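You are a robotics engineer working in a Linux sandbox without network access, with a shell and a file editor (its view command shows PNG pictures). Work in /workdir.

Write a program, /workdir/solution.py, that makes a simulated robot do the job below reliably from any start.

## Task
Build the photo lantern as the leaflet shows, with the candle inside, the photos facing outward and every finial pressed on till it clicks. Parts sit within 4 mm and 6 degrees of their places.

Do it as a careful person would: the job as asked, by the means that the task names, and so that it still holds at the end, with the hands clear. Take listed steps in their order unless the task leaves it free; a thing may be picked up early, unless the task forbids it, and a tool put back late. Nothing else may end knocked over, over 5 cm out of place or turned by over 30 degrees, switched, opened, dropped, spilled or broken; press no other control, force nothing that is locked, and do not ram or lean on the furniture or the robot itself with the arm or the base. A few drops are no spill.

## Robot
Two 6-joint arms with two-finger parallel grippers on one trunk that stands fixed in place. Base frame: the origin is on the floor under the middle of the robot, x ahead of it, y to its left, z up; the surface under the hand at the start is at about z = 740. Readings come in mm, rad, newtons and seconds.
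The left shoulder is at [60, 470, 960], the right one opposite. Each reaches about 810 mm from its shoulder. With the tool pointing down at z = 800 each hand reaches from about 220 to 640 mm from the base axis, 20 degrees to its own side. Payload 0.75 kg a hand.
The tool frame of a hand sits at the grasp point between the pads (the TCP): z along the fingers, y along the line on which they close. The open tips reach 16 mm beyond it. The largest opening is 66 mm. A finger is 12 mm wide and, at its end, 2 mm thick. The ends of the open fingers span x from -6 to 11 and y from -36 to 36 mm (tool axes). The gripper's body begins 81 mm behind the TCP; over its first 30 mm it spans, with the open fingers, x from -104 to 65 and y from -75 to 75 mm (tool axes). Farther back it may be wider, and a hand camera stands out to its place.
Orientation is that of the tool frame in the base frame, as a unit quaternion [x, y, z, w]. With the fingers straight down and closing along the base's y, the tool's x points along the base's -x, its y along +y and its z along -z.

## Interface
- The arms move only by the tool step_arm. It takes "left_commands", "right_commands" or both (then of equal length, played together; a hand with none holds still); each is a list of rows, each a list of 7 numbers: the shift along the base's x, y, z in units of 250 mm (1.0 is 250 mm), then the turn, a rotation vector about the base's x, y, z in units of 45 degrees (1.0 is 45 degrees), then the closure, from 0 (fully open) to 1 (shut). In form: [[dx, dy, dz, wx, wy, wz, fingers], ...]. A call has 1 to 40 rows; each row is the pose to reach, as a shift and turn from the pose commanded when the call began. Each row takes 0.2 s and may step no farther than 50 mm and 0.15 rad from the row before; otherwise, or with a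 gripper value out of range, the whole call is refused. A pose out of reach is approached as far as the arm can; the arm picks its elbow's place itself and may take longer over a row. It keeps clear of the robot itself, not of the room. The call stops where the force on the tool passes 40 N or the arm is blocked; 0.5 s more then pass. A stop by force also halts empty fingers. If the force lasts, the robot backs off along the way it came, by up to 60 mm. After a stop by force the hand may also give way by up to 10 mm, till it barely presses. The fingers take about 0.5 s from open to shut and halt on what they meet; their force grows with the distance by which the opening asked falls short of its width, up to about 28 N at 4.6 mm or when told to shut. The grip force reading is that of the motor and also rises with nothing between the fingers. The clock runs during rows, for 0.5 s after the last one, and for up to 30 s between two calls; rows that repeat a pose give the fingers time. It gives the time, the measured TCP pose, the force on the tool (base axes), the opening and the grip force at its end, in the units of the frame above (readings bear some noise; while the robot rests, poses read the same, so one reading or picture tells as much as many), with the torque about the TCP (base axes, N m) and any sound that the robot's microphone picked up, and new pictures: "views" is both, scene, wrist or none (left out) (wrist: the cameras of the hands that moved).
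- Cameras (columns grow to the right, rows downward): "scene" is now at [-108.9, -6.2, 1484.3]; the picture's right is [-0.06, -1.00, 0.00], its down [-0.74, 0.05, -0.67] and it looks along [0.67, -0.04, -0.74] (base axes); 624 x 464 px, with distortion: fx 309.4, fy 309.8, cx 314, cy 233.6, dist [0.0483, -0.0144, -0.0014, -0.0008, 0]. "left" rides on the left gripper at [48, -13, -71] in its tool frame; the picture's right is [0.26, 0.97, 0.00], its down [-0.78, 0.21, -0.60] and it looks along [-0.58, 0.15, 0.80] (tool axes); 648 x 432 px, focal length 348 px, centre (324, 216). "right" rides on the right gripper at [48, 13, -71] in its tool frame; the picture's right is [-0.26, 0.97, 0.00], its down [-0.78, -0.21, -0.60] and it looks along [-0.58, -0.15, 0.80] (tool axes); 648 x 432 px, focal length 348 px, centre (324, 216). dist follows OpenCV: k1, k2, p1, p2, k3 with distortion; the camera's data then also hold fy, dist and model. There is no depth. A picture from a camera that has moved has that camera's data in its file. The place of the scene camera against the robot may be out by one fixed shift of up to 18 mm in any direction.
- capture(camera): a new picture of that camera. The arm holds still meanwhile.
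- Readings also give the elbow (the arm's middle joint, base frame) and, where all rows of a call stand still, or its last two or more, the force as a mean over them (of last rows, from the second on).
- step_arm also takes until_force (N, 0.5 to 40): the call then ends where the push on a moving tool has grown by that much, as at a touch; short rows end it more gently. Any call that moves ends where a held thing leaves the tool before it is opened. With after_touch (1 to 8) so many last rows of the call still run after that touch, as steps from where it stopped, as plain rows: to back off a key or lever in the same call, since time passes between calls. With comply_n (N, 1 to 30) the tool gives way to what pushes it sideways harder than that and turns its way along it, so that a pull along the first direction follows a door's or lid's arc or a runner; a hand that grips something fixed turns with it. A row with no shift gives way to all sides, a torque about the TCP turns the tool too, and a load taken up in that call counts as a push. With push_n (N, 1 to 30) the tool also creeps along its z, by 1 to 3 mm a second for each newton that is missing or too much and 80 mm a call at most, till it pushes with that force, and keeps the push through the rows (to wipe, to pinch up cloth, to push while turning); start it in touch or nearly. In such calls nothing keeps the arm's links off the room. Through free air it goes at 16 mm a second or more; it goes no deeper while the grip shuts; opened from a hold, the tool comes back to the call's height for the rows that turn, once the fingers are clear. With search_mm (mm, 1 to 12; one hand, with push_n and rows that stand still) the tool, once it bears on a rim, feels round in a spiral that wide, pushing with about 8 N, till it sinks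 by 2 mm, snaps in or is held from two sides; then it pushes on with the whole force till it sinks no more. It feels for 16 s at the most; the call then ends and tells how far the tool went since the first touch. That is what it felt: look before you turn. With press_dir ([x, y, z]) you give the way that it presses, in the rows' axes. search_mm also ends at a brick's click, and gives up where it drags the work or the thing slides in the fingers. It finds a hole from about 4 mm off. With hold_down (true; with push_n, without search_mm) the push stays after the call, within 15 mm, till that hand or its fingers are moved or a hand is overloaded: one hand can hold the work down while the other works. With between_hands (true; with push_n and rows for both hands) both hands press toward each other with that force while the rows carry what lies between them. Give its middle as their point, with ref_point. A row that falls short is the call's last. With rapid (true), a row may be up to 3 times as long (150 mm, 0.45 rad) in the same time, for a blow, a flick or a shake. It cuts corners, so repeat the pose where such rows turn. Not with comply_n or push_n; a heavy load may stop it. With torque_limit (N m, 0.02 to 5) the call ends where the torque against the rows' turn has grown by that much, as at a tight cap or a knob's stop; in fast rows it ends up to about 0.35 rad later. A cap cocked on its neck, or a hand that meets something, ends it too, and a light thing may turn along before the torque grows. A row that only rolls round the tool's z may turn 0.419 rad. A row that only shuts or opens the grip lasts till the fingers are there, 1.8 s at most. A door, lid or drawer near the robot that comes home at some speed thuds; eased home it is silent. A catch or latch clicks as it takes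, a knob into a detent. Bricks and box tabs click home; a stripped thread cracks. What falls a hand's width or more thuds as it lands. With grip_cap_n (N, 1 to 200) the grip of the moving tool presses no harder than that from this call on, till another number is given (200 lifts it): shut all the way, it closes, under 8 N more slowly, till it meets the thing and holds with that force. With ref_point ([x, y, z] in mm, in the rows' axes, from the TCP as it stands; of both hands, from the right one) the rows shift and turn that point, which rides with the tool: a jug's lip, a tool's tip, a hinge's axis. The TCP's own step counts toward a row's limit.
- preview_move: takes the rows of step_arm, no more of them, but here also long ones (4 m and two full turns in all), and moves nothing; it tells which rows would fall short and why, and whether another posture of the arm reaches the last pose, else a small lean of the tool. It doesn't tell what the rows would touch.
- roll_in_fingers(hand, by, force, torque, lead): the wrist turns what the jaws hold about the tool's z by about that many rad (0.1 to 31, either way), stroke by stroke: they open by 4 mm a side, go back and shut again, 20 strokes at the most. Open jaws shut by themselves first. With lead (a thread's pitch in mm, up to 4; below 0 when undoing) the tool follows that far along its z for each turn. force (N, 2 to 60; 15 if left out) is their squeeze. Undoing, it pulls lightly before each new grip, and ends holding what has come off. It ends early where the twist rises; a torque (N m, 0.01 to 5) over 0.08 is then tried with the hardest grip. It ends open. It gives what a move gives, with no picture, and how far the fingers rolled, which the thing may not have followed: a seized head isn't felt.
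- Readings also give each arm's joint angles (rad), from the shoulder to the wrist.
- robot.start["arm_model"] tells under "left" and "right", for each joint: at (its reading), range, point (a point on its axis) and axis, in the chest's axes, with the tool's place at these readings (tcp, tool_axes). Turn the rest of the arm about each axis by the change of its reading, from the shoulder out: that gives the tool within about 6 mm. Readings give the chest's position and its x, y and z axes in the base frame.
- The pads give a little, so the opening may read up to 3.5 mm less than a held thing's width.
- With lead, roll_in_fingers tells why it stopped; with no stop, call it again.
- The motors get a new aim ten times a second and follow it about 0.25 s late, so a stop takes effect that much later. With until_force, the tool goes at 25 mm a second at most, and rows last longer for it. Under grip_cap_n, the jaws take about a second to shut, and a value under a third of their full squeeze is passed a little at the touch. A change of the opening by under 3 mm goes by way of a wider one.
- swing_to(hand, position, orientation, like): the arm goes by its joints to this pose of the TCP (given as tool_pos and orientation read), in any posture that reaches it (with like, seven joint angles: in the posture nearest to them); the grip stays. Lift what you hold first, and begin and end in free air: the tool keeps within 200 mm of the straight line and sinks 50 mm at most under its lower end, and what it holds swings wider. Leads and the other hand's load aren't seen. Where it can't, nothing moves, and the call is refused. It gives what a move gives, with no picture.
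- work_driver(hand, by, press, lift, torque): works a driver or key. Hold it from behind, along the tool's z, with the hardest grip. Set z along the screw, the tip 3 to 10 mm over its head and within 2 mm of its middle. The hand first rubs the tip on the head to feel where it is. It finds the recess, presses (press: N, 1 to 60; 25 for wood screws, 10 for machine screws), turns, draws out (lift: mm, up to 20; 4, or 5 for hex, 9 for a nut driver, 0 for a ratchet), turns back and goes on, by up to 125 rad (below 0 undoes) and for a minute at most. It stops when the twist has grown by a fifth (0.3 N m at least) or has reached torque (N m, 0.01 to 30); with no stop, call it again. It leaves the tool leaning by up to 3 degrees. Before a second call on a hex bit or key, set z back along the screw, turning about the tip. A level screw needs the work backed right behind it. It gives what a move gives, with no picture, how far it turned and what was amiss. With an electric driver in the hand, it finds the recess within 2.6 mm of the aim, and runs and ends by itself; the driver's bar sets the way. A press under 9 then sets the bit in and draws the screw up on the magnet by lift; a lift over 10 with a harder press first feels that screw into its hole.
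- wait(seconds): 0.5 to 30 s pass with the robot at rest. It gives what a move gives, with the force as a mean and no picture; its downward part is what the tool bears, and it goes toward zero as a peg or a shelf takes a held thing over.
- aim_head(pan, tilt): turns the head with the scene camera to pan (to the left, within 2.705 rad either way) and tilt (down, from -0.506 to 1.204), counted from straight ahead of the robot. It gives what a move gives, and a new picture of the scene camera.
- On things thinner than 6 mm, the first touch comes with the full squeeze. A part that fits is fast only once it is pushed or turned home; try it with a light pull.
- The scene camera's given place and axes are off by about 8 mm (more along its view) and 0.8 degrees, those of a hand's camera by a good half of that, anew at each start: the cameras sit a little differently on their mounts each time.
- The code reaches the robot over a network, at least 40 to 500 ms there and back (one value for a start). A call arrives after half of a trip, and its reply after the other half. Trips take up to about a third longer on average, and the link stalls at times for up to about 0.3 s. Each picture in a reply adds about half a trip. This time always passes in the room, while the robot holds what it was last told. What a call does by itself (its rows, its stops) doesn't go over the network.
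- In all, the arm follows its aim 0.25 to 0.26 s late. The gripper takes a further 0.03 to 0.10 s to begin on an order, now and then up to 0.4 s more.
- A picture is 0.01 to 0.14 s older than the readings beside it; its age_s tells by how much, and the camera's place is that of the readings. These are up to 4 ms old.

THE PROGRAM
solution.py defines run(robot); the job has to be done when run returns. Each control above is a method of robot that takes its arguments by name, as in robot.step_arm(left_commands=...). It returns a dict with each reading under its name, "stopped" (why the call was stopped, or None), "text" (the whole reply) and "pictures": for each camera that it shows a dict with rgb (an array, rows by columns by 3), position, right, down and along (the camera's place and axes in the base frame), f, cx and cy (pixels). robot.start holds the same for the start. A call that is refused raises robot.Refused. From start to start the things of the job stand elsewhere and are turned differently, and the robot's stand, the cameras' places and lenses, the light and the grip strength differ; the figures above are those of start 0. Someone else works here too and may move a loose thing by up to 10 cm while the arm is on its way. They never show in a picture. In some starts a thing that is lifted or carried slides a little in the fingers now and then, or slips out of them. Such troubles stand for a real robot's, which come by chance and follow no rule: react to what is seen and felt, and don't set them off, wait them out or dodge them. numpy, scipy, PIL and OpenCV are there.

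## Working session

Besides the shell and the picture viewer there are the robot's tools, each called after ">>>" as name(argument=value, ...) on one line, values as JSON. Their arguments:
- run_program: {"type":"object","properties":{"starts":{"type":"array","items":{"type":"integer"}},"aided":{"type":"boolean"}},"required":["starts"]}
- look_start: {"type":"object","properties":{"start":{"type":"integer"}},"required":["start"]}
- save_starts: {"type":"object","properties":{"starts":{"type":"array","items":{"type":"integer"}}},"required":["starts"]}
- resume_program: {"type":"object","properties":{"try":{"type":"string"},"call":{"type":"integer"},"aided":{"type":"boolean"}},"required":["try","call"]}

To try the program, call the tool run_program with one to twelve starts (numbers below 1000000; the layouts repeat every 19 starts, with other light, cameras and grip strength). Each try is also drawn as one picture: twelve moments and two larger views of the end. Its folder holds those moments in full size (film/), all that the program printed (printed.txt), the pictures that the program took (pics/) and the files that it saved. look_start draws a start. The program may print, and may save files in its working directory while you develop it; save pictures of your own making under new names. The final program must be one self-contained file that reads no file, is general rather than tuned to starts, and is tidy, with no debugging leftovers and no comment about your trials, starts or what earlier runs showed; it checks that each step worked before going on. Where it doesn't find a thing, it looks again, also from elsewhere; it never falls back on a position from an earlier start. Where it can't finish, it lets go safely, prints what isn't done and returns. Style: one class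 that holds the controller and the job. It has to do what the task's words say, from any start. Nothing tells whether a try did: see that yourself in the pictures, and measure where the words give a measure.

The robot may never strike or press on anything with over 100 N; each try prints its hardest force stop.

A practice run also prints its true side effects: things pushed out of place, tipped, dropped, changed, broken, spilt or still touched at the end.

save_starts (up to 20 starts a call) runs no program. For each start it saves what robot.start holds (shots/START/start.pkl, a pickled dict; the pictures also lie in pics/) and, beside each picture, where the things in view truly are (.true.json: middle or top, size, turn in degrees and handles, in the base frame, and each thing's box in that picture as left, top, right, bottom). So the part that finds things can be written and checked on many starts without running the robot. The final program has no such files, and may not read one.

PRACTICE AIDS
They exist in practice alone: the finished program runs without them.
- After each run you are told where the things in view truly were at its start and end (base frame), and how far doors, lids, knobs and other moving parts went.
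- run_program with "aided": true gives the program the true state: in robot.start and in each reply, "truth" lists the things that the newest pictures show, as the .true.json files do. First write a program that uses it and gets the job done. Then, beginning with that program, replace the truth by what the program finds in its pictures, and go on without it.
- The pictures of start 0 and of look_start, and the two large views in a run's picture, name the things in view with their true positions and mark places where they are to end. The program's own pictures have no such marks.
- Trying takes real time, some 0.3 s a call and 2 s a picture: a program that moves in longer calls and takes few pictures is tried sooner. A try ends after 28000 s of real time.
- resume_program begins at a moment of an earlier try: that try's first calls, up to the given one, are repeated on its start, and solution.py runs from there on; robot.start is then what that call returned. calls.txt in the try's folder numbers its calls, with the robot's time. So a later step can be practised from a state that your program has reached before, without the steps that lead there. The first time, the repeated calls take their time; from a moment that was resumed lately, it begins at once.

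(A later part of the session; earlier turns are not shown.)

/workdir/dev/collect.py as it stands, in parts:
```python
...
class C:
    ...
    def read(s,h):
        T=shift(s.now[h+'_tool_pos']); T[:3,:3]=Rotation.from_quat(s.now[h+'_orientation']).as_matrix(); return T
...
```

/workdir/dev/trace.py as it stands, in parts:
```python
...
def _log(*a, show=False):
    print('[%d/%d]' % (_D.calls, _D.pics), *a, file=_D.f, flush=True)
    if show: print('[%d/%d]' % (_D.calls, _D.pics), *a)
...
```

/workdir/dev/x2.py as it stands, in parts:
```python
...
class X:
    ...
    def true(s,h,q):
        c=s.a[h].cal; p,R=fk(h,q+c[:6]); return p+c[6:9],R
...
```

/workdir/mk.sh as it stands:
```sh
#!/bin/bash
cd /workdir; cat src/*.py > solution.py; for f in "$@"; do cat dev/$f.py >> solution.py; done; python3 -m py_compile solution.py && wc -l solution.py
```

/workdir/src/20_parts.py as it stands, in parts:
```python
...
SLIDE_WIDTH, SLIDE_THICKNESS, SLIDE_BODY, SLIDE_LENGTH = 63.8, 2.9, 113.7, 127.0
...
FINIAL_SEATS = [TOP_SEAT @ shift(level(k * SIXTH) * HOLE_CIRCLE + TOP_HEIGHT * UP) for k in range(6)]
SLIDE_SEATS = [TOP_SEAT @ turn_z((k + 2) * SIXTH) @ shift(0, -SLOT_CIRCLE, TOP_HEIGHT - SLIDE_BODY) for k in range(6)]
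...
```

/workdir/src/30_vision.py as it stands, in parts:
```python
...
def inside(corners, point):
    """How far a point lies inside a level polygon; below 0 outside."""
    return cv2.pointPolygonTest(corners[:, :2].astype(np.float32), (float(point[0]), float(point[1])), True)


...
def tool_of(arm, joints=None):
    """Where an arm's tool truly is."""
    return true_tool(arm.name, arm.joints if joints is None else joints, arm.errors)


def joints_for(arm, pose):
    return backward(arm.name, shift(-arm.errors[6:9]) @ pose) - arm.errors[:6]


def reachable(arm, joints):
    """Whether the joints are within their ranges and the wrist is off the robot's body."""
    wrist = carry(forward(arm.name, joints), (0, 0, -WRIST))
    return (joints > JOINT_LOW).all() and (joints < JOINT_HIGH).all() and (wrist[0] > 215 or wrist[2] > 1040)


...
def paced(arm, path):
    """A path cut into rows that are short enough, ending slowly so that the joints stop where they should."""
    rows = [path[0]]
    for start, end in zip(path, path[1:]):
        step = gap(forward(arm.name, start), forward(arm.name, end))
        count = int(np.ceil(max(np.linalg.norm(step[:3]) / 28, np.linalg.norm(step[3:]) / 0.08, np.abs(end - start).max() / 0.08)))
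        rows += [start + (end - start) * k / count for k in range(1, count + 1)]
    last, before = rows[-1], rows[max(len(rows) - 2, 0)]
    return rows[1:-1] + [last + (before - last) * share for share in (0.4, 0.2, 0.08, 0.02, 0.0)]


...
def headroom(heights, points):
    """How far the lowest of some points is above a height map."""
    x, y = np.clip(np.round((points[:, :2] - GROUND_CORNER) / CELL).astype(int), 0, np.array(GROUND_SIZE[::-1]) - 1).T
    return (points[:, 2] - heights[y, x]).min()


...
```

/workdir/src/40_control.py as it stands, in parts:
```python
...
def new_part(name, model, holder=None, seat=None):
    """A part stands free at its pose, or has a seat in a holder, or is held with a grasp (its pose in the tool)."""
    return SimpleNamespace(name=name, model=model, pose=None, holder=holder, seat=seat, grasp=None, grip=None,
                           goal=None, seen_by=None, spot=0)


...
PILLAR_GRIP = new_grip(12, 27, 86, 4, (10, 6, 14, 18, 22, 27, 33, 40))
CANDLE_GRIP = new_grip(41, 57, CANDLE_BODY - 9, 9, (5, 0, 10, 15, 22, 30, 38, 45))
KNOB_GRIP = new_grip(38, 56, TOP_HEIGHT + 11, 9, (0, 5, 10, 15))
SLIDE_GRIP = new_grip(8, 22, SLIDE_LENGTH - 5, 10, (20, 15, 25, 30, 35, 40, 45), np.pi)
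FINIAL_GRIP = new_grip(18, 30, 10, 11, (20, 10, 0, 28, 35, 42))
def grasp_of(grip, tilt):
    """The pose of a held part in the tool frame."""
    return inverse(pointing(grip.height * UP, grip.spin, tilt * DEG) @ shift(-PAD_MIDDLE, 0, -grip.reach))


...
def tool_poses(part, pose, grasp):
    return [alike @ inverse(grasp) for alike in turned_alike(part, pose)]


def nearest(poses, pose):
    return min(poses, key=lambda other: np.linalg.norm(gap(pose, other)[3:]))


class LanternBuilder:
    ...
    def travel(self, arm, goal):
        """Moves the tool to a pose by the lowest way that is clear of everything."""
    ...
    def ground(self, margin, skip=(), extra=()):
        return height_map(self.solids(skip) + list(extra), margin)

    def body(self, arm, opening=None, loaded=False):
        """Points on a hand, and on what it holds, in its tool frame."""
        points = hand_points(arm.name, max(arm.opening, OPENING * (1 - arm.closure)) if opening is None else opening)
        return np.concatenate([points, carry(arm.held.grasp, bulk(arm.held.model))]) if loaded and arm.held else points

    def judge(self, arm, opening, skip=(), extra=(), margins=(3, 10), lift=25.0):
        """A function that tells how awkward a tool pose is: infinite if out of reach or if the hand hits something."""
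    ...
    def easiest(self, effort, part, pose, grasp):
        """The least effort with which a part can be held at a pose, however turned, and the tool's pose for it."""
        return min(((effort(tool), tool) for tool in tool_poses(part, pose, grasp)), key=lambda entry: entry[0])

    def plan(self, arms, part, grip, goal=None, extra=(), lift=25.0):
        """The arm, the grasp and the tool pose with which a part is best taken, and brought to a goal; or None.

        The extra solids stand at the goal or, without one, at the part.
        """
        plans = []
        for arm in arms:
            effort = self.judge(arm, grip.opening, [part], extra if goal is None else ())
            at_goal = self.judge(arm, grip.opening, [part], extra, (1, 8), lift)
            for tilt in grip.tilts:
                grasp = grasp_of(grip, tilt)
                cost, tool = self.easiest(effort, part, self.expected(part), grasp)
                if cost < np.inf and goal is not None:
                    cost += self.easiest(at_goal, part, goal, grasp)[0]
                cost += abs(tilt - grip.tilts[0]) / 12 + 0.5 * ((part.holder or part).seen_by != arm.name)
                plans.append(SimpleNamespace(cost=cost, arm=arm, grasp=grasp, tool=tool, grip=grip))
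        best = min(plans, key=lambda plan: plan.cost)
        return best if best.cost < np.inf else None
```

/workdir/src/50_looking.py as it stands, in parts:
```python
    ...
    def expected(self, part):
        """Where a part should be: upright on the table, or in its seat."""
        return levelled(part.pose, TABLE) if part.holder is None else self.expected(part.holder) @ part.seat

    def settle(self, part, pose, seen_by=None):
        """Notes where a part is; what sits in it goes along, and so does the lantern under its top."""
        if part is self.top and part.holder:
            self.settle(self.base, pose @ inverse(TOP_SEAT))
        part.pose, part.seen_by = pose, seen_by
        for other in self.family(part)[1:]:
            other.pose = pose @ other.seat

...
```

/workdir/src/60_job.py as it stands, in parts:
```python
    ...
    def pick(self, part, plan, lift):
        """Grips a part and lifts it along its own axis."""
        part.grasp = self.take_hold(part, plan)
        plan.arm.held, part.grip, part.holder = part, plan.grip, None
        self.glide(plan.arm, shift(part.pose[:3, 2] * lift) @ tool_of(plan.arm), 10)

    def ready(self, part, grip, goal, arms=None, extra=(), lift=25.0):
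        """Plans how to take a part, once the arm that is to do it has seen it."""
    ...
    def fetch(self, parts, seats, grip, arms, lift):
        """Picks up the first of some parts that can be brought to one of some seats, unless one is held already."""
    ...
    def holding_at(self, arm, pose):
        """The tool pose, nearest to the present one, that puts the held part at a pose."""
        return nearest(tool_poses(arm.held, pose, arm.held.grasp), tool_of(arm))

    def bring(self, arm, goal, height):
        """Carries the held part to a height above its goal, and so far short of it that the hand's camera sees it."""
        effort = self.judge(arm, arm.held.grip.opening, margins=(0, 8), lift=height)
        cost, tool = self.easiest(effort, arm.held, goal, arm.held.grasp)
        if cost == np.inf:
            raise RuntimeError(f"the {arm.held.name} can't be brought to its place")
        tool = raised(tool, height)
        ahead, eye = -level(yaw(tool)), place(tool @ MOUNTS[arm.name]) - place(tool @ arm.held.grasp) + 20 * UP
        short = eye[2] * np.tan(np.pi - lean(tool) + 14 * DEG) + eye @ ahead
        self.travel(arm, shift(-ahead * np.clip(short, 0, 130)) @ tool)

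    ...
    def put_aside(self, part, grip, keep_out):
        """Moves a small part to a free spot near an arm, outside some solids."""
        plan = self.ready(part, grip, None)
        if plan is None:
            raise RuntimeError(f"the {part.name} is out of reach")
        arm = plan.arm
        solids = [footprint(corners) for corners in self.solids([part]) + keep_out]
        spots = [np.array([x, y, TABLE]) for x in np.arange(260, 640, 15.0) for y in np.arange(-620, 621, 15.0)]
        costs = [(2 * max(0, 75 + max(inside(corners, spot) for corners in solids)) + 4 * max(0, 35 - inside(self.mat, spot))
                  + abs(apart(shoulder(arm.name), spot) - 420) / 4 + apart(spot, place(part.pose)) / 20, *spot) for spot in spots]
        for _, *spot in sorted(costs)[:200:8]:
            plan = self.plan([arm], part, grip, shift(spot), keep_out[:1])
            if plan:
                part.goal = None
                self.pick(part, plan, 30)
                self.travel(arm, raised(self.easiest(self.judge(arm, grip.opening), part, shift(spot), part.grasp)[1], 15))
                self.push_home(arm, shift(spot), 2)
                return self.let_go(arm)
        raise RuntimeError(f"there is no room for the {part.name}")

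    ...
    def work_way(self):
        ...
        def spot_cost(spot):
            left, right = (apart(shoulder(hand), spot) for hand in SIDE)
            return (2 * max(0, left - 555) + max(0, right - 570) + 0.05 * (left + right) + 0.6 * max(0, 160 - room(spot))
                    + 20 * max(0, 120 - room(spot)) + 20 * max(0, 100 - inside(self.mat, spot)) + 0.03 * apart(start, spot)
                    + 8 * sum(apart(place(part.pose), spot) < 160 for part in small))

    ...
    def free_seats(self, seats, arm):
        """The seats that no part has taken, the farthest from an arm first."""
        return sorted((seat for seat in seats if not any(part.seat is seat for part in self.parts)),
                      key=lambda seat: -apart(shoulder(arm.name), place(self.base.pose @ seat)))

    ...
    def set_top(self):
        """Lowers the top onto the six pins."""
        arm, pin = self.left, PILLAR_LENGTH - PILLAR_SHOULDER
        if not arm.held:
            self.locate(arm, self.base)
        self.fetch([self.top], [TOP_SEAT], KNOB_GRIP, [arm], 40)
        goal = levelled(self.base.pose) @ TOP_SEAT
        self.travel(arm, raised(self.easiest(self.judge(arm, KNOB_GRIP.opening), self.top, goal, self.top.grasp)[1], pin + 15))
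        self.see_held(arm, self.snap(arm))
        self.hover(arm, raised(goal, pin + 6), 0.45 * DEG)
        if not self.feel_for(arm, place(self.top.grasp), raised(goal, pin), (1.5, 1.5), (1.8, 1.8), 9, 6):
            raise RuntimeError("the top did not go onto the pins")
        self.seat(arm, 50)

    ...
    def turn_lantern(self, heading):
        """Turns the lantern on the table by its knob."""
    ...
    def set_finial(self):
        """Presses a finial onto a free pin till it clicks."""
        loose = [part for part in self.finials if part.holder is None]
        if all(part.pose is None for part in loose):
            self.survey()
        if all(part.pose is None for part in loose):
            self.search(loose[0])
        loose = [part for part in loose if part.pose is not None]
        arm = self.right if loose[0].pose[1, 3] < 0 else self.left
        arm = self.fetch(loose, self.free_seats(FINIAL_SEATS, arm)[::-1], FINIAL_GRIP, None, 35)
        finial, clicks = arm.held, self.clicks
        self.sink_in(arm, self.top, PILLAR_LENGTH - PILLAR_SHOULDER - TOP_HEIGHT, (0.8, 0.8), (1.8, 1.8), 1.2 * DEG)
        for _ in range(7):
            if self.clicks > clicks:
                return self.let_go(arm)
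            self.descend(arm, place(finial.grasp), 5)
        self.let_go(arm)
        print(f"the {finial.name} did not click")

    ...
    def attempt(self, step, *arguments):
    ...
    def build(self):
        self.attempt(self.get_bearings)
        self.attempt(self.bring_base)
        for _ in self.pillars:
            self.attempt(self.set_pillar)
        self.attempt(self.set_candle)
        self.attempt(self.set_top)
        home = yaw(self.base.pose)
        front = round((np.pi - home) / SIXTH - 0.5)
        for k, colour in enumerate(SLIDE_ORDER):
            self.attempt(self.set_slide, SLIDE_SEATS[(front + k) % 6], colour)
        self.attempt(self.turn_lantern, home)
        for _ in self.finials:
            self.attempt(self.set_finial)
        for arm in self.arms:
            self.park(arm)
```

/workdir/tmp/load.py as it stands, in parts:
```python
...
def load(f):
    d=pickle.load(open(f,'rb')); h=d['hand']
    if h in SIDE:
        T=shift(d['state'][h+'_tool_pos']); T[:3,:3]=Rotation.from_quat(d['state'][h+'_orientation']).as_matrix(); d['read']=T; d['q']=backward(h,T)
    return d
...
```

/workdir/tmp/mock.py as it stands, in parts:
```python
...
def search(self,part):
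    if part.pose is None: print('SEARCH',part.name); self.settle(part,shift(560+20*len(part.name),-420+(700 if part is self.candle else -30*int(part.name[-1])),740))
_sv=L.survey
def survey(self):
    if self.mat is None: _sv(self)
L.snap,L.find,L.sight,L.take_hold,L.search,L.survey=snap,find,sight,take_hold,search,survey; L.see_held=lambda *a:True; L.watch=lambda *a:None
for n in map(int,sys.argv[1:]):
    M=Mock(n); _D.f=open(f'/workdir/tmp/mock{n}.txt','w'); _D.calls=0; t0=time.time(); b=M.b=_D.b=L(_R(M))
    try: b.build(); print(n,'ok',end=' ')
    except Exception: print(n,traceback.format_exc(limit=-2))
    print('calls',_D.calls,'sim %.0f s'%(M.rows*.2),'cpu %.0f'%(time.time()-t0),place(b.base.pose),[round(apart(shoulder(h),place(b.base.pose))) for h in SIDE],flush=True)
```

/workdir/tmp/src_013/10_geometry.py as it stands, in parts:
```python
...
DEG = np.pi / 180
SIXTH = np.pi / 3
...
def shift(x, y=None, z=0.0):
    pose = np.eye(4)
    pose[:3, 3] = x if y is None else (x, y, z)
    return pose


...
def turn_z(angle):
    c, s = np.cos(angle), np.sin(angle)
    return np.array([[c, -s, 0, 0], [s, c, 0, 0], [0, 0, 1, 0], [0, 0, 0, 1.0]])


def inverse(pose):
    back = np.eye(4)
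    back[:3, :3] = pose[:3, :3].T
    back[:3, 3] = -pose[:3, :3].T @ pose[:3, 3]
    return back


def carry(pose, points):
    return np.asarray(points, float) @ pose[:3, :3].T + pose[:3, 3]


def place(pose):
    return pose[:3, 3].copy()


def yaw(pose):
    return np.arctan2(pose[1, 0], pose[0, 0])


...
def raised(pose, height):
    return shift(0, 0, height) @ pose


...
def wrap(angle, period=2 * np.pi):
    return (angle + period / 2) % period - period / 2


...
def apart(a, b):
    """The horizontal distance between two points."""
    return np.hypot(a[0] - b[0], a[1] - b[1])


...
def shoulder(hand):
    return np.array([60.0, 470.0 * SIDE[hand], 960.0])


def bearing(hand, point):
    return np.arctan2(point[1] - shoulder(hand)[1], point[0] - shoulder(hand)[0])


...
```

```bash
cd /workdir && cat >> tmp/mock.py <<'E'
    if os.environ.get('WHY'):
        arm=b.right; seat=min(SLIDE_SEATS,key=lambda s:abs(wrap(yaw(b.base.pose@s)-np.pi-bearing('right',place(b.base.pose))-.12)))
        for part in [p for p in b.slides if p.holder is b.slide_rack]:
            print(part.name,part.model.colour,place(part.pose))
            for tilt in sorted(SLIDE_GRIP.tilts):
                g=grasp_of(SLIDE_GRIP,tilt); out=[]
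                for pose,m,l in ((b.expected(part),3,25),(b.expected(b.base)@seat,1,SLIDE_BODY+12))[:2 if part is b.slides[1] else 1]:
                    T=pose@inverse(g); q=joints_for(arm,T); out+=[q,reachable(arm,q),'q3up %.2f'%joints_for(arm,raised(T,l))[2],'room %.1f'%headroom(b.ground(m,[part]),carry(T,b.body(arm,22)))]
                print('  ',tilt,*out)
E
WHY=1 python3 tmp/mock.py 0 2>&1 | tail -50 | cut -c1-200
```

```text
calls 202 sim 523 s cpu 8 [404.  36. 740.] [554, 612]
slide 1 orange [ 532.9 -253.4  746. ]
   15 [ 0.3  0.6  1.4  0.3  1.1 -1.1] True q3up 1.34 room 49.0
   20 [ 0.3  0.5  1.4  0.4  1.  -1.2] True q3up 1.40 room 41.5
   25 [ 0.3  0.5  1.5  0.5  1.  -1.3] True q3up 1.45 room 33.5
   30 [ 0.2  0.5  1.5  0.6  0.9 -1.5] True q3up 1.50 room 25.3
   35 [ 0.2  0.5  1.6  0.7  0.9 -1.6] True q3up 1.55 room 16.9
   40 [ 0.2  0.5  1.6  0.9  0.9 -1.7] True q3up 1.59 room 8.3
   45 [ 0.2  0.5  1.6  1.   0.9 -1.8] True q3up 1.62 room -0.4
slide 2 blue [ 515.7 -341.7  746. ]
   15 [ 0.2  0.4  1.6  0.3  1.  -1.3] True q3up 1.55 room 49.0 [ 1.1  0.8  0.9 -0.   1.2  0. ] True q3up 0.20 room 0.8
   20 [ 0.1  0.4  1.6  0.4  1.  -1.4] True q3up 1.59 room 41.5 [ 1.1  0.7  1.1 -0.   1.   0. ] True q3up 0.65 room 0.5
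   25 [ 0.1  0.4  1.7  0.5  1.  -1.5] True q3up 1.62 room 33.5 [ 1.1  0.7  1.2 -0.   0.8  0. ] True q3up 0.87 room 0.3
   30 [ 0.1  0.4  1.7  0.6  1.  -1.7] True q3up 1.65 room 25.3 [ 1.1  0.6  1.3 -0.   0.7  0. ] True q3up 1.03 room 0.1
   35 [ 0.   0.4  1.7  0.7  1.  -1.8] True q3up 1.68 room 16.9 [ 1.1  0.6  1.4 -0.   0.5  0. ] True q3up 1.17 room -0.0
   40 [-0.   0.5  1.7  0.8  1.  -1.9] True q3up 1.71 room 8.3 [ 1.1  0.6  1.5 -0.   0.4  0. ] True q3up 1.29 room -0.1
   45 [-0.   0.5  1.8  1.   1.  -2. ] True q3up 1.73 room -0.4 [ 1.1  0.5  1.6 -0.   0.2  0. ] False q3up 1.40 room -0.0
slide 3 orange [ 498.5 -430.1  746. ]
   15 [-0.   0.4  1.7  0.3  1.  -1.6] True q3up 1.67 room 79.7
   20 [-0.1  0.4  1.7  0.4  1.  -1.7] True q3up 1.68 room 80.3
   25 [-0.1  0.4  1.7  0.5  1.  -1.7] True q3up 1.70 room 81.7
   30 [-0.1  0.4  1.7  0.6  1.1 -1.8] True q3up 1.72 room 83.6
   35 [-0.2  0.4  1.8  0.7  1.1 -1.9] True q3up 1.73 room 94.7
   40 [-0.2  0.4  1.8  0.8  1.1 -2. ] True q3up 1.74 room 94.6
   45 [-0.2  0.5  1.8  0.9  1.2 -2.1] True q3up 1.75 room 94.7
slide 4 blue [ 607.5 -267.9  746. ]
   15 [ 0.3  0.8  0.9  0.2  1.3 -1.2] True q3up 0.84 room 49.0
   20 [ 0.2  0.8  1.   0.3  1.2 -1.2] True q3up 0.93 room 41.5
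   25 [ 0.2  0.8  1.   0.4  1.2 -1.3] True q3up 1.00 room 33.5
   30 [ 0.2  0.8  1.1  0.5  1.1 -1.4] True q3up 1.06 room 25.3
   35 [ 0.2  0.7  1.2  0.6  1.1 -1.5] True q3up 1.12 room 16.9
   40 [ 0.1  0.7  1.2  0.8  1.1 -1.6] True q3up 1.17 room 8.3
   45 [ 0.1  0.7  1.2  0.9  1.1 -1.7] True q3up 1.21 room -0.4
slide 5 green [ 590.3 -356.3  746. ]
   15 [ 0.1  0.7  1.2  0.3  1.2 -1.3] True q3up 1.13 room 49.0
   20 [ 0.1  0.7  1.2  0.4  1.2 -1.4] True q3up 1.17 room 41.5
   25 [ 0.1  0.7  1.2  0.5  1.2 -1.5] True q3up 1.21 room 33.5
   30 [ 0.   0.7  1.3  0.6  1.1 -1.6] True q3up 1.25 room 25.3
   35 [-0.   0.7  1.3  0.7  1.1 -1.7] True q3up 1.28 room 16.9
   40 [-0.   0.7  1.3  0.8  1.1 -1.8] True q3up 1.31 room 8.3
   45 [-0.1  0.7  1.4  0.9  1.2 -1.8] True q3up 1.34 room -0.4
slide 6 green [ 573.1 -444.6  746. ]
   15 [-0.1  0.6  1.3  0.3  1.2 -1.5] True q3up 1.26 room 79.7
   20 [-0.1  0.6  1.3  0.4  1.2 -1.6] True q3up 1.28 room 80.3
   25 [-0.1  0.6  1.3  0.5  1.2 -1.7] True q3up 1.30 room 81.7
   30 [-0.2  0.6  1.4  0.6  1.2 -1.7] True q3up 1.32 room 83.6
   35 [-0.2  0.6  1.4  0.7  1.2 -1.8] True q3up 1.34 room 94.7
   40 [-0.2  0.7  1.4  0.7  1.2 -1.9] True q3up 1.35 room 94.6
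   45 [-0.2  0.7  1.4  0.8  1.3 -2. ] True q3up 1.36 room 94.7
```

```bash
cd /workdir && sed -i 's/SLIDE_GRIP = new_grip(8, 22, SLIDE_LENGTH - 5, 10, (20, 15, 25, 30, 35, 40, 45), np.pi)/SLIDE_GRIP = new_grip(8, 22, SLIDE_LENGTH - 4, 10, (18, 14, 22, 26, 30, 34, 38, 42), np.pi)/' src/40_control.py && sed -i "s/self.settle(part,shift(560+20\*len(part.name),-420+(700 if part is self.candle else -30\*int(part.name\[-1\])),740))/self.settle(part,shift(place((self.pillar_rack if part is self.candle else self.slide_rack).pose)+(105,0 if part is self.candle else 60*int(part.name[-1])-330,0)))/" tmp/mock.py && ./mk.sh trace && (timeout 550 python3 tmp/mock.py 0 1 4 5 6 7 8 9 10 > tmp/m1.txt 2>&1 & timeout 550 python3 tmp/mock.py 11 12 13 14 15 16 17 18 > tmp/m2.txt 2>&1; wait); cut -c1-220 tmp/m1.txt tmp/m2.txt | grep -v "^ \|^Trying\|^$"
```

```text
1671 solution.py
0 Traceback (most recent call last):
RuntimeError: the slide 2 can't be brought to its place
calls 210 sim 537 s cpu 8 [404.  36. 740.] [554, 612]
1 ok calls 516 sim 1278 s cpu 14 [396.  28. 740.] [555, 601]
SEARCH finial 6
4 Traceback (most recent call last):
RuntimeError: the finial 6 can't be brought to its place
calls 473 sim 1167 s cpu 13 [348.  20. 740.] [534, 568]
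5 Traceback (most recent call last):
RuntimeError: the slide 4 can't be brought to its place
calls 321 sim 811 s cpu 9 [452.  84. 740.] [550, 679]
SEARCH finial 5
SEARCH finial 6
6 Traceback (most recent call last):
RuntimeError: the finial 6 can't be brought to its place
calls 495 sim 1224 s cpu 13 [380.  20. 740.] [552, 585]
SEARCH finial 6
7 Traceback (most recent call last):
RuntimeError: the finial 6 can't be brought to its place
calls 490 sim 1217 s cpu 13 [412.  36. 740.] [559, 616]
8 Traceback (most recent call last):
RuntimeError: the slide 2 can't be brought to its place
calls 230 sim 591 s cpu 9 [404.  36. 740.] [554, 612]
9 Traceback (most recent call last):
RuntimeError: the finial 6 can't be brought to its place
calls 503 sim 1220 s cpu 13 [396.1  35.9 740. ] [549, 607]
10 Traceback (most recent call last):
RuntimeError: the finial 6 can't be brought to its place
calls 483 sim 1199 s cpu 12 [396.3  28.2 740. ] [555, 601]
SEARCH finial 5
SEARCH finial 6
11 Traceback (most recent call last):
RuntimeError: the finial 6 can't be brought to its place
calls 501 sim 1230 s cpu 13 [380.1  27.9 740. ] [546, 592]
12 Traceback (most recent call last):
RuntimeError: the candle is out of reach
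calls 159 sim 428 s cpu 8 [412.  44. 740.] [553, 623]
SEARCH finial 6
13 Traceback (most recent call last):
RuntimeError: the finial 6 can't be brought to its place
calls 487 sim 1186 s cpu 13 [388.3  76.2 740. ] [513, 637]
ROW TOO LONG [ 32.3 -25.3  30.8   0.9   0.6  -4. ] ['pick', 'take_hold', 'take_hold', 'make_way', 'park', 'travel', 'drive', 'command', 'f', 'step_arm']
SEARCH finial 4
SEARCH finial 5
14 Traceback (most recent call last):
RuntimeError: the finial 5 can't be brought to its place
calls 481 sim 1168 s cpu 12 [340.1 123.9 740. ] [445, 657]
15 Traceback (most recent call last):
RuntimeError: the finial 5 can't be brought to its place
calls 489 sim 1214 s cpu 12 [396.  28. 740.] [555, 601]
16 Traceback (most recent call last):
RuntimeError: the slide 2 can't be brought to its place
calls 233 sim 589 s cpu 9 [388.1  67.9 740. ] [519, 630]
SEARCH finial 6
17 ok calls 529 sim 1310 s cpu 13 [340.  28. 740.] [523, 571]
SEARCH finial 6
18 ok calls 493 sim 1194 s cpu 12 [340.  52. 740.] [503, 592]
```

```bash
cd /workdir && cat >> tmp/mock.py <<'E'
    if os.environ.get('WHYF'):
        for p in b.finials: print(p.name,place(p.pose),p.holder is not None)
        for arm in b.arms:
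          for k,seat in enumerate(FINIAL_SEATS):
            pose=b.expected(b.base)@seat; ef=b.judge(arm,30,b.finials,(),(1,8),35)
            print(arm.name,k,'D %.0f'%apart(shoulder(arm.name),place(pose)),'dir %.0f'%(wrap(yaw(b.base.pose)+k*SIXTH-bearing(arm.name,place(pose)))/DEG),any(p.seat is seat for p in b.finials),np.array([b.easiest(ef,b.finials[0],pose,grasp_of(FINIAL_GRIP,t))[0] for t in sorted(FINIAL_GRIP.tilts)]))
E
WHYF=1 python3 tmp/mock.py 9 13 2>&1 | grep -v "^ \|^Trying\|^$" | cut -c1-200; grep -B3 -A12 "STEP set_candle" tmp/mock12.txt | cut -c1-150;  grep survey tmp/mock12.txt | head -1 | cut -c1-300; grep -B8 -m1 TROUBLE tmp/mock5.txt | cut -c1-150; grep -A8 -m1 "work_way" tmp/mock5.txt | cut -c1-150; grep survey tmp/mock5.txt | head -1 | cut -c1-300
```

```text
9 Traceback (most recent call last):
RuntimeError: the finial 6 can't be brought to its place
calls 503 sim 1220 s cpu 13 [396.1  35.9 740. ] [549, 607]
finial 1 [325.8  -6.3 870.5] True
finial 2 [397.5 -46.1 870.5] True
finial 3 [324.3  75.7 870.5] True
finial 4 [467.8  -3.8 870.5] True
finial 5 [394.6 117.9 870.5] True
finial 6 [ 361.1 -123.   740. ] False
left 0 D 564 dir 75 False [1.2 0.8 0.8 0.9 1.3 2.4]
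left 1 D 486 dir 137 True [0.9 0.6 1.3 1.6 1.7 2. ]
left 2 D 475 dir -153 True [1.  1.1 1.5 1.6 1.7 1.8]
left 3 D 545 dir -88 True [0.8 0.8 0.8 1.  1.5 2.5]
left 4 D 617 dir -32 True [inf inf 1.6 1.4 1.6 1.8]
left 5 D 625 dir 20 True [inf inf inf 1.9 1.8 1.8]
right 0 D 682 dir -22 False [inf inf inf inf inf inf]
right 1 D 676 dir 31 True [inf inf inf inf inf 2.3]
right 2 D 606 dir 87 True [inf 1.3 0.8 0.9 1.2 1.7]
right 3 D 534 dir 151 True [1.  1.1 1.4 1.6 1.8 1.9]
right 4 D 542 dir -140 True [0.9 0.3 1.2 1.5 1.7 2. ]
right 5 D 619 dir -78 True [inf inf 0.8 0.9 1.1 1.6]
SEARCH finial 6
13 Traceback (most recent call last):
RuntimeError: the finial 6 can't be brought to its place
calls 487 sim 1186 s cpu 12 [388.3  76.2 740. ] [513, 637]
finial 1 [344.9   6.6 870.5] True
finial 2 [426.8   3.8 870.5] True
finial 3 [349.7 148.5 870.5] True
finial 4 [306.3  79.  870.5] True
finial 5 [470.2  73.4 870.5] True
finial 6 [ 586.5 -148.   740. ] False
left 0 D 571 dir 42 True [0.9 0.9 1.  1.2 1.6 1.9]
left 1 D 493 dir 99 False [0.8 0.8 0.9 1.3 1.8 2.2]
left 2 D 433 dir 166 True [1.  1.2 1.5 1.6 1.7 1.7]
left 3 D 462 dir -124 True [0.1 0.3 1.1 1.5 1.8 2.1]
left 4 D 544 dir -64 True [0.8 0.9 1.  1.2 1.8 2.4]
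left 5 D 593 dir -10 True [inf inf 1.7 1.7 1.7 1.9]
right 0 D 681 dir -55 True [inf inf inf inf 1.5 1.5]
right 1 D 719 dir -1 False [inf inf inf inf inf inf]
right 2 D 683 dir 53 True [inf inf inf inf 1.6 1.4]
right 3 D 602 dir 112 True [inf 1.2 0.9 1.2 1.5 1.9]
right 4 D 555 dir 179 True [1.2 1.2 1.5 1.6 2.  2.1]
right 5 D 599 dir -114 True [inf 1.2 0.9 1.2 1.5 1.9]
[149/4] let_go left 70
[151/4] set_fingers left 24 -> 24.0
[152/4] glide left [342.6  82.8 902.6] 14 -> [-0.  0.  0.  0.  0. -0.] F [-1.1  0.  -1.3]
[152/4] STEP set_candle clock 412.40000000000003 real 21
[152/4] set_candle
[152/4] plan . candle . [412.   44.  758.5] . 25.0 -> None
[152/4] locate right candle
[153/4] travel left [ 300.  470. 1080.] -> [-0. -0.  0. -0. -0. -0.] F [-1.1  0.  -1.3]
[154/4] set_fingers right 66.0 -> 66.0
[155/4] travel right [631.2 -54.6 827.4] -> [-0. -0. -0. -0.  0. -0.] F [ 0.2 -0.1 -0.2]
[155/4] plan . candle . [412.   44.  758.5] . 25.0 -> None
[155/4] put_aside candle . .
[155/4] plan . candle . . . 25.0 -> None
[155/4] TROUBLE RuntimeError('the candle is out of reach')
[155/4] set_candle
[155/4] plan . candle . [412.   44.  758.5] . 25.0 -> None
[4/4] survey -> [('base', 'wood', [510.0, 23.0]), ('top', 'wood', [390.0, 419.0]), ('candle', 'white', [683.0, -22.0]), ('leaflet', 'white', [772.0, 50.0]), ('pillar rack', 'rack', [631.0, 281.0]), ('slide rack', 'rack', [466.0, -282.0]), ('slide 1', 'orange', [431.0, -191.0]), ('slide 2', 'blue', [
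[309/8] travel left [454.5  84.  930.5] -> [ 0. -0.  0. -0. -0. -0.] F [ 0.2 -0.1 -0.9]
[310/8] glide left [454.5  84.  890.5] 14 -> [ 0. -0.  0. -0. -0. -0.] F [ 0.2 -0.1 -0.9]
[310/8] align left [454.5  84.  890.5] 1.8 0.020943951023931952 2 -> [ 0. -0.  0. -0. -0. -0.] F [ 0.2 -0.1 -0.9]
[312/8] set_fingers left 0 -> 38
[313/8] glide left [453.3  81.9 890.5] 16 -> [ 0.  0. -0.  0. -0. -0.] F [ 0.2 -0.1 -0.9]
[315/8] set_fingers left 56 -> 56.0
[316/8] glide left [453.3  81.9 935.5] 14 -> [ 0. -0.  0. -0. -0.  0.] F [ 0.2 -0.1 -0.9]
[316/8] plan . slide 4 . [390.1 118.7 756.8] . 125.7 -> None
[316/8] TROUBLE RuntimeError("the slide 4 can't be brought to its place")
[23/8] work_way -> [531.7 155.  740. ] [491.8 119.5 740. ] [452.  84. 740.] [550, 679]
[23/8] plan . finial 3 . . . -> None
[23/8] put_aside finial 3 . .
[23/8] plan . finial 3 . . . 25.0 -> ('left', np.float64(0.63), 'tilt 20', array([-1. ,  0.9,  1.3, -0. ,  0.7,  0.1]))
[23/8] locate left finial 3
[24/8] set_fingers left 66.0 -> 66.0
[25/8] travel left [370.2  -8.4 837.8] -> [-0. -0. -0. -0.  0.  0.] F [ 0.2 -0.1 -0.9]
[25/8] plan . finial 3 . . . 25.0 -> ('left', np.float64(0.13), 'tilt 20', array([-1. ,  0.9,  1.3, -0. ,  0.7,  0.1]))
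[25/8] plan . finial 3 . [455. 325. 740.] . -> ('left', np.float64(0.82), 'tilt 20', array([-1. ,  0.9,  1.3, -0. ,  0.7,  0.1]))
[4/8] survey -> [('base', 'wood', [532.0, 155.0]), ('top', 'wood', [464.0, 534.0]), ('candle', 'white', [712.0, 280.0]), ('leaflet', 'white', [785.0, 48.0]), ('pillar rack', 'rack', [614.0, 414.0]), ('slide rack', 'rack', [563.0, -158.0]), ('slide 1', 'orange', [539.0, -63.0]), ('slide 2', 'blue', [
```

```bash
cd /workdir && python3 - <<'E'
def sub(f, a, b):
    s=open(f).read(); assert s.count(a)==1, (f,a,s.count(a)); open(f,'w').write(s.replace(a,b))
sub('tmp/mock.py','''    if self.mat is None: _sv(self)
''','''    if self.mat is None:
        _sv(self); import json
        T=json.load(open(f'/workdir/shots/{n}/pics/000_scene.true.json'))['things']
        if self.slide_rack.pose is None: self.settle(self.slide_rack,shift(*np.mean([t['centre'] for t in T if 'slide' in t['name']],0)[:2],740)@turn_z(-np.pi/2))
        o=(np.array([t['centre'] for t in T if 'base' in t['name']][0])-place(self.base.pose))*(1,1,0); self.mat+=o
        for p in self.parts:
            if p.pose is not None and not p.holder: self.settle(p,shift(o)@p.pose)
        _log('mat near edge',self.mat[:,0].min(),[round(inside(self.mat,(400,50)))])
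''')
f='src/40_control.py'
sub(f,'''                cost, tool = self.easiest(effort, part, self.expected(part), grasp)
                if cost < np.inf and goal is not None:
                    cost += self.easiest(at_goal, part, goal, grasp)[0]
                cost += abs(tilt - grip.tilts[0]) / 12 + 0.5 * ((part.holder or part).seen_by != arm.name)
                plans.append(SimpleNamespace(cost=cost, arm=arm, grasp=grasp, tool=tool, grip=grip))
''','''                cost, tool = self.easiest(effort, part, self.expected(part), grasp)
                more, end = (0.0, None) if cost == np.inf or goal is None else self.easiest(at_goal, part, goal, grasp)
                cost += more + abs(tilt - grip.tilts[0]) / 12 + 0.5 * ((part.holder or part).seen_by != arm.name)
                plans.append(SimpleNamespace(cost=cost, arm=arm, grasp=grasp, tool=tool, end=end, grip=grip))
''')
sub(f,"goal=None, seen_by=None, spot=0)","goal=None, seen_by=None, spot=0)".replace("goal=None,","goal=None, end=None,"))
f='src/60_job.py'
sub(f,"plan.arm.held, part.grip, part.holder = part, plan.grip, None","plan.arm.held, part.grip, part.end, part.holder = part, plan.grip, plan.end, None")
sub(f,'''        """The tool pose, nearest to the present one, that puts the held part at a pose."""
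        return nearest(tool_poses(arm.held, pose, arm.held.grasp), tool_of(arm))
''','''        """The tool pose, nearest to the planned one, that puts the held part at a pose."""
        return nearest(tool_poses(arm.held, pose, arm.held.grasp), arm.held.end)
''')
sub(f,'''        effort = self.judge(arm, arm.held.grip.opening, margins=(0, 8), lift=height)
        cost, tool = self.easiest(effort, arm.held, goal, arm.held.grasp)
        if cost == np.inf:
            raise RuntimeError(f"the {arm.held.name} can't be brought to its place")
        tool = raised(tool, height)
''','''        tool = self.holding_at(arm, raised(goal, height))
''')
sub(f,"self.travel(arm, raised(self.easiest(self.judge(arm, grip.opening), part, shift(spot), part.grasp)[1], 15))","self.travel(arm, self.holding_at(arm, raised(shift(spot), 15)))")
sub(f,"self.travel(arm, raised(self.easiest(self.judge(arm, KNOB_GRIP.opening), self.top, goal, self.top.grasp)[1], pin + 15))","self.travel(arm, self.holding_at(arm, raised(goal, pin + 15)))")
sub(f,"20 * max(0, 100 - inside(self.mat, spot))","20 * max(0, 75 - inside(self.mat, spot))")
sub(f,'''        loose = [part for part in loose if part.pose is not None]
        arm = self.right if loose[0].pose[1, 3] < 0 else self.left
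        arm = self.fetch(loose, self.free_seats(FINIAL_SEATS, arm)[::-1], FINIAL_GRIP, None, 35)
''','''        finial = max((part for part in loose if part.pose is not None), key=lambda part: (part.grasp is not None, part.pose[1, 3]))
        seats = self.free_seats(FINIAL_SEATS, self.right)
        if finial.grasp is None and not any(self.ready(finial, FINIAL_GRIP, self.expected(self.base) @ seat, lift=35) for seat in seats):
            aside = bearing("right" if finial.pose[1, 3] < 0 else "left", place(self.base.pose)) + 2 * SIXTH
            self.turn_lantern(aside - np.arctan2(seats[0][1, 3], seats[0][0, 3]))
        arm = self.fetch([finial], seats, FINIAL_GRIP, None, 35)
''')
sub(f,"finial, clicks = arm.held, self.clicks","clicks = self.clicks")
sub(f,'''        self.attempt(self.turn_lantern, home)
        for _ in self.finials:
            self.attempt(self.set_finial)
''','''        for _ in self.finials:
            self.attempt(self.set_finial)
        self.attempt(self.turn_lantern, home)
''')
f='src/30_vision.py'
sub(f,'''    return rows[1:-1] + [last + (before''','''    return rows[1:-1] + [last + (before''')
sub(f,"np.linalg.norm(step[:3]) / 28,","np.linalg.norm(step[:3]) / 26,")
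E
./mk.sh trace && (timeout 570 python3 tmp/mock.py 0 1 2 3 4 5 6 7 8 9  > tmp/m1.txt 2>&1 & timeout 570 python3 tmp/mock.py 10 11 12 13 14 15 16 17 18 > tmp/m2.txt 2>&1; wait); cut -c1-220 tmp/m1.txt tmp/m2.txt | grep -v "^ \|^Trying\|^$\|^SEARCH"; grep -h "mat near" tmp/mock*.txt | cut -c1-60 | head -5
```

```text
1669 solution.py
0 ok calls 532 sim 1330 s cpu 13 [364.  12. 740.] [550, 570]
1 ok calls 525 sim 1314 s cpu 13 [355.9  20.1 740. ] [539, 573]
2 Traceback (most recent call last):
IndexError: list index out of range
calls 229 sim 612 s cpu 8 [340.  44. 740.] [510, 585]
3 ok calls 496 sim 1224 s cpu 13 [364.  12. 740.] [550, 570]
4 ok calls 482 sim 1189 s cpu 12 [340.  20. 740.] [530, 564]
5 ok calls 499 sim 1229 s cpu 11 [412.3  84.2 740. ] [522, 657]
6 ok calls 511 sim 1261 s cpu 13 [364.  12. 740.] [550, 570]
7 ok calls 528 sim 1309 s cpu 14 [356.3   4.2 740. ] [552, 559]
8 ok calls 525 sim 1326 s cpu 13 [364.  12. 740.] [550, 570]
9 ok calls 545 sim 1350 s cpu 14 [372.  12. 740.] [554, 574]
10 ok calls 507 sim 1275 s cpu 13 [364.3   4.2 740. ] [556, 563]
11 ok calls 535 sim 1330 s cpu 12 [364.1  11.9 740. ] [550, 570]
12 Traceback (most recent call last):
RuntimeError: the candle is out of reach
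calls 162 sim 447 s cpu 8 [356.  12. 740.] [545, 566]
13 ok calls 508 sim 1251 s cpu 12 [364.3  44.2 740. ] [523, 597]
14 ok calls 501 sim 1221 s cpu 12 [340.1 107.9 740. ] [458, 642]
15 Traceback (most recent call last):
RuntimeError: the finial 5 can't be brought to its place
calls 495 sim 1232 s cpu 12 [364.  12. 740.] [550, 570]
16 ok calls 547 sim 1340 s cpu 13 [364.1  75.8 740. ] [498, 625]
17 ok calls 527 sim 1290 s cpu 13 [340.  28. 740.] [523, 571]
18 ok calls 492 sim 1199 s cpu 12 [340.  60. 740.] [496, 599]
[4/2] mat near edge 285.0 [112]
[4/4] mat near edge 272.0 [124]
[4/2] mat near edge 286.0 [114]
[4/4] mat near edge 282.0 [115]
[4/6] mat near edge 277.0 [122]
```

```bash
cd /workdir && sed -i 's/(5, 0, 10, 15, 22, 30, 38, 45))/(5, 0, 10, 15, 22, 30, 38, 45, 52))/' src/40_control.py && ./mk.sh trace && python3 tmp/mock.py 12 | tail -3; grep -A12 "STEP set_candle" tmp/mock12.txt | cut -c1-150; grep -B6 -m1 TROUBLE tmp/mock15.txt | cut -c1-150
```

```text
1669 solution.py
12 ok calls 514 sim 1285 s cpu 12 [356.  12. 740.] [545, 566]
[155/2] STEP set_candle clock 430.90000000000003 real 7
[155/2] set_candle
[155/2] plan . candle . [356.   12.  758.5] . 25.0 -> None
[155/2] locate right candle
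[156/2] travel left [ 300.  470. 1080.] -> [-0.  0.  0.  0. -0.  0.] F [-1.1  0.  -1.3]
[157/2] set_fingers right 66.0 -> 66.0
[158/2] travel right [604.  -64.2 827.4] -> [-0. -0. -0. -0.  0. -0.] F [ 0.2 -0.1 -0.2]
[158/2] plan . candle . [356.   12.  758.5] . 25.0 -> None
[158/2] put_aside candle . .
[158/2] plan . candle . . . 25.0 -> ('right', np.float64(5.51), 'tilt 52', array([ 0.7,  1.2,  0.8, -0.4,  0.3,  0.5]))
[158/2] plan . candle . [ 485. -515.  740.] . -> ('right', np.float64(6.5), 'tilt 52', array([ 0.7,  1.2,  0.8, -0.4,  0.3,  0.5]))
[158/2] pick candle . 30
[158/2] take_hold candle .
[436/12] set_fingers left 56 -> 56.0
[437/12] glide left [366.5  11.9 935.5] 14 -> [ 0. -0.  0. -0. -0. -0.] F [-0.3 -0.1  0.2]
[437/12] plan . finial 5 . [282.1  15.2 870.5] . 35 -> None
[437/12] plan . finial 5 . [445.9   8.8 870.5] . 35 -> None
[437/12] plan . finial 5 . [320.3 -57.4 870.5] . 35 -> None
[437/12] plan . finial 5 . [402.2 -60.6 870.5] . 35 -> None
[437/12] TROUBLE RuntimeError("the finial 5 can't be brought to its place")
```

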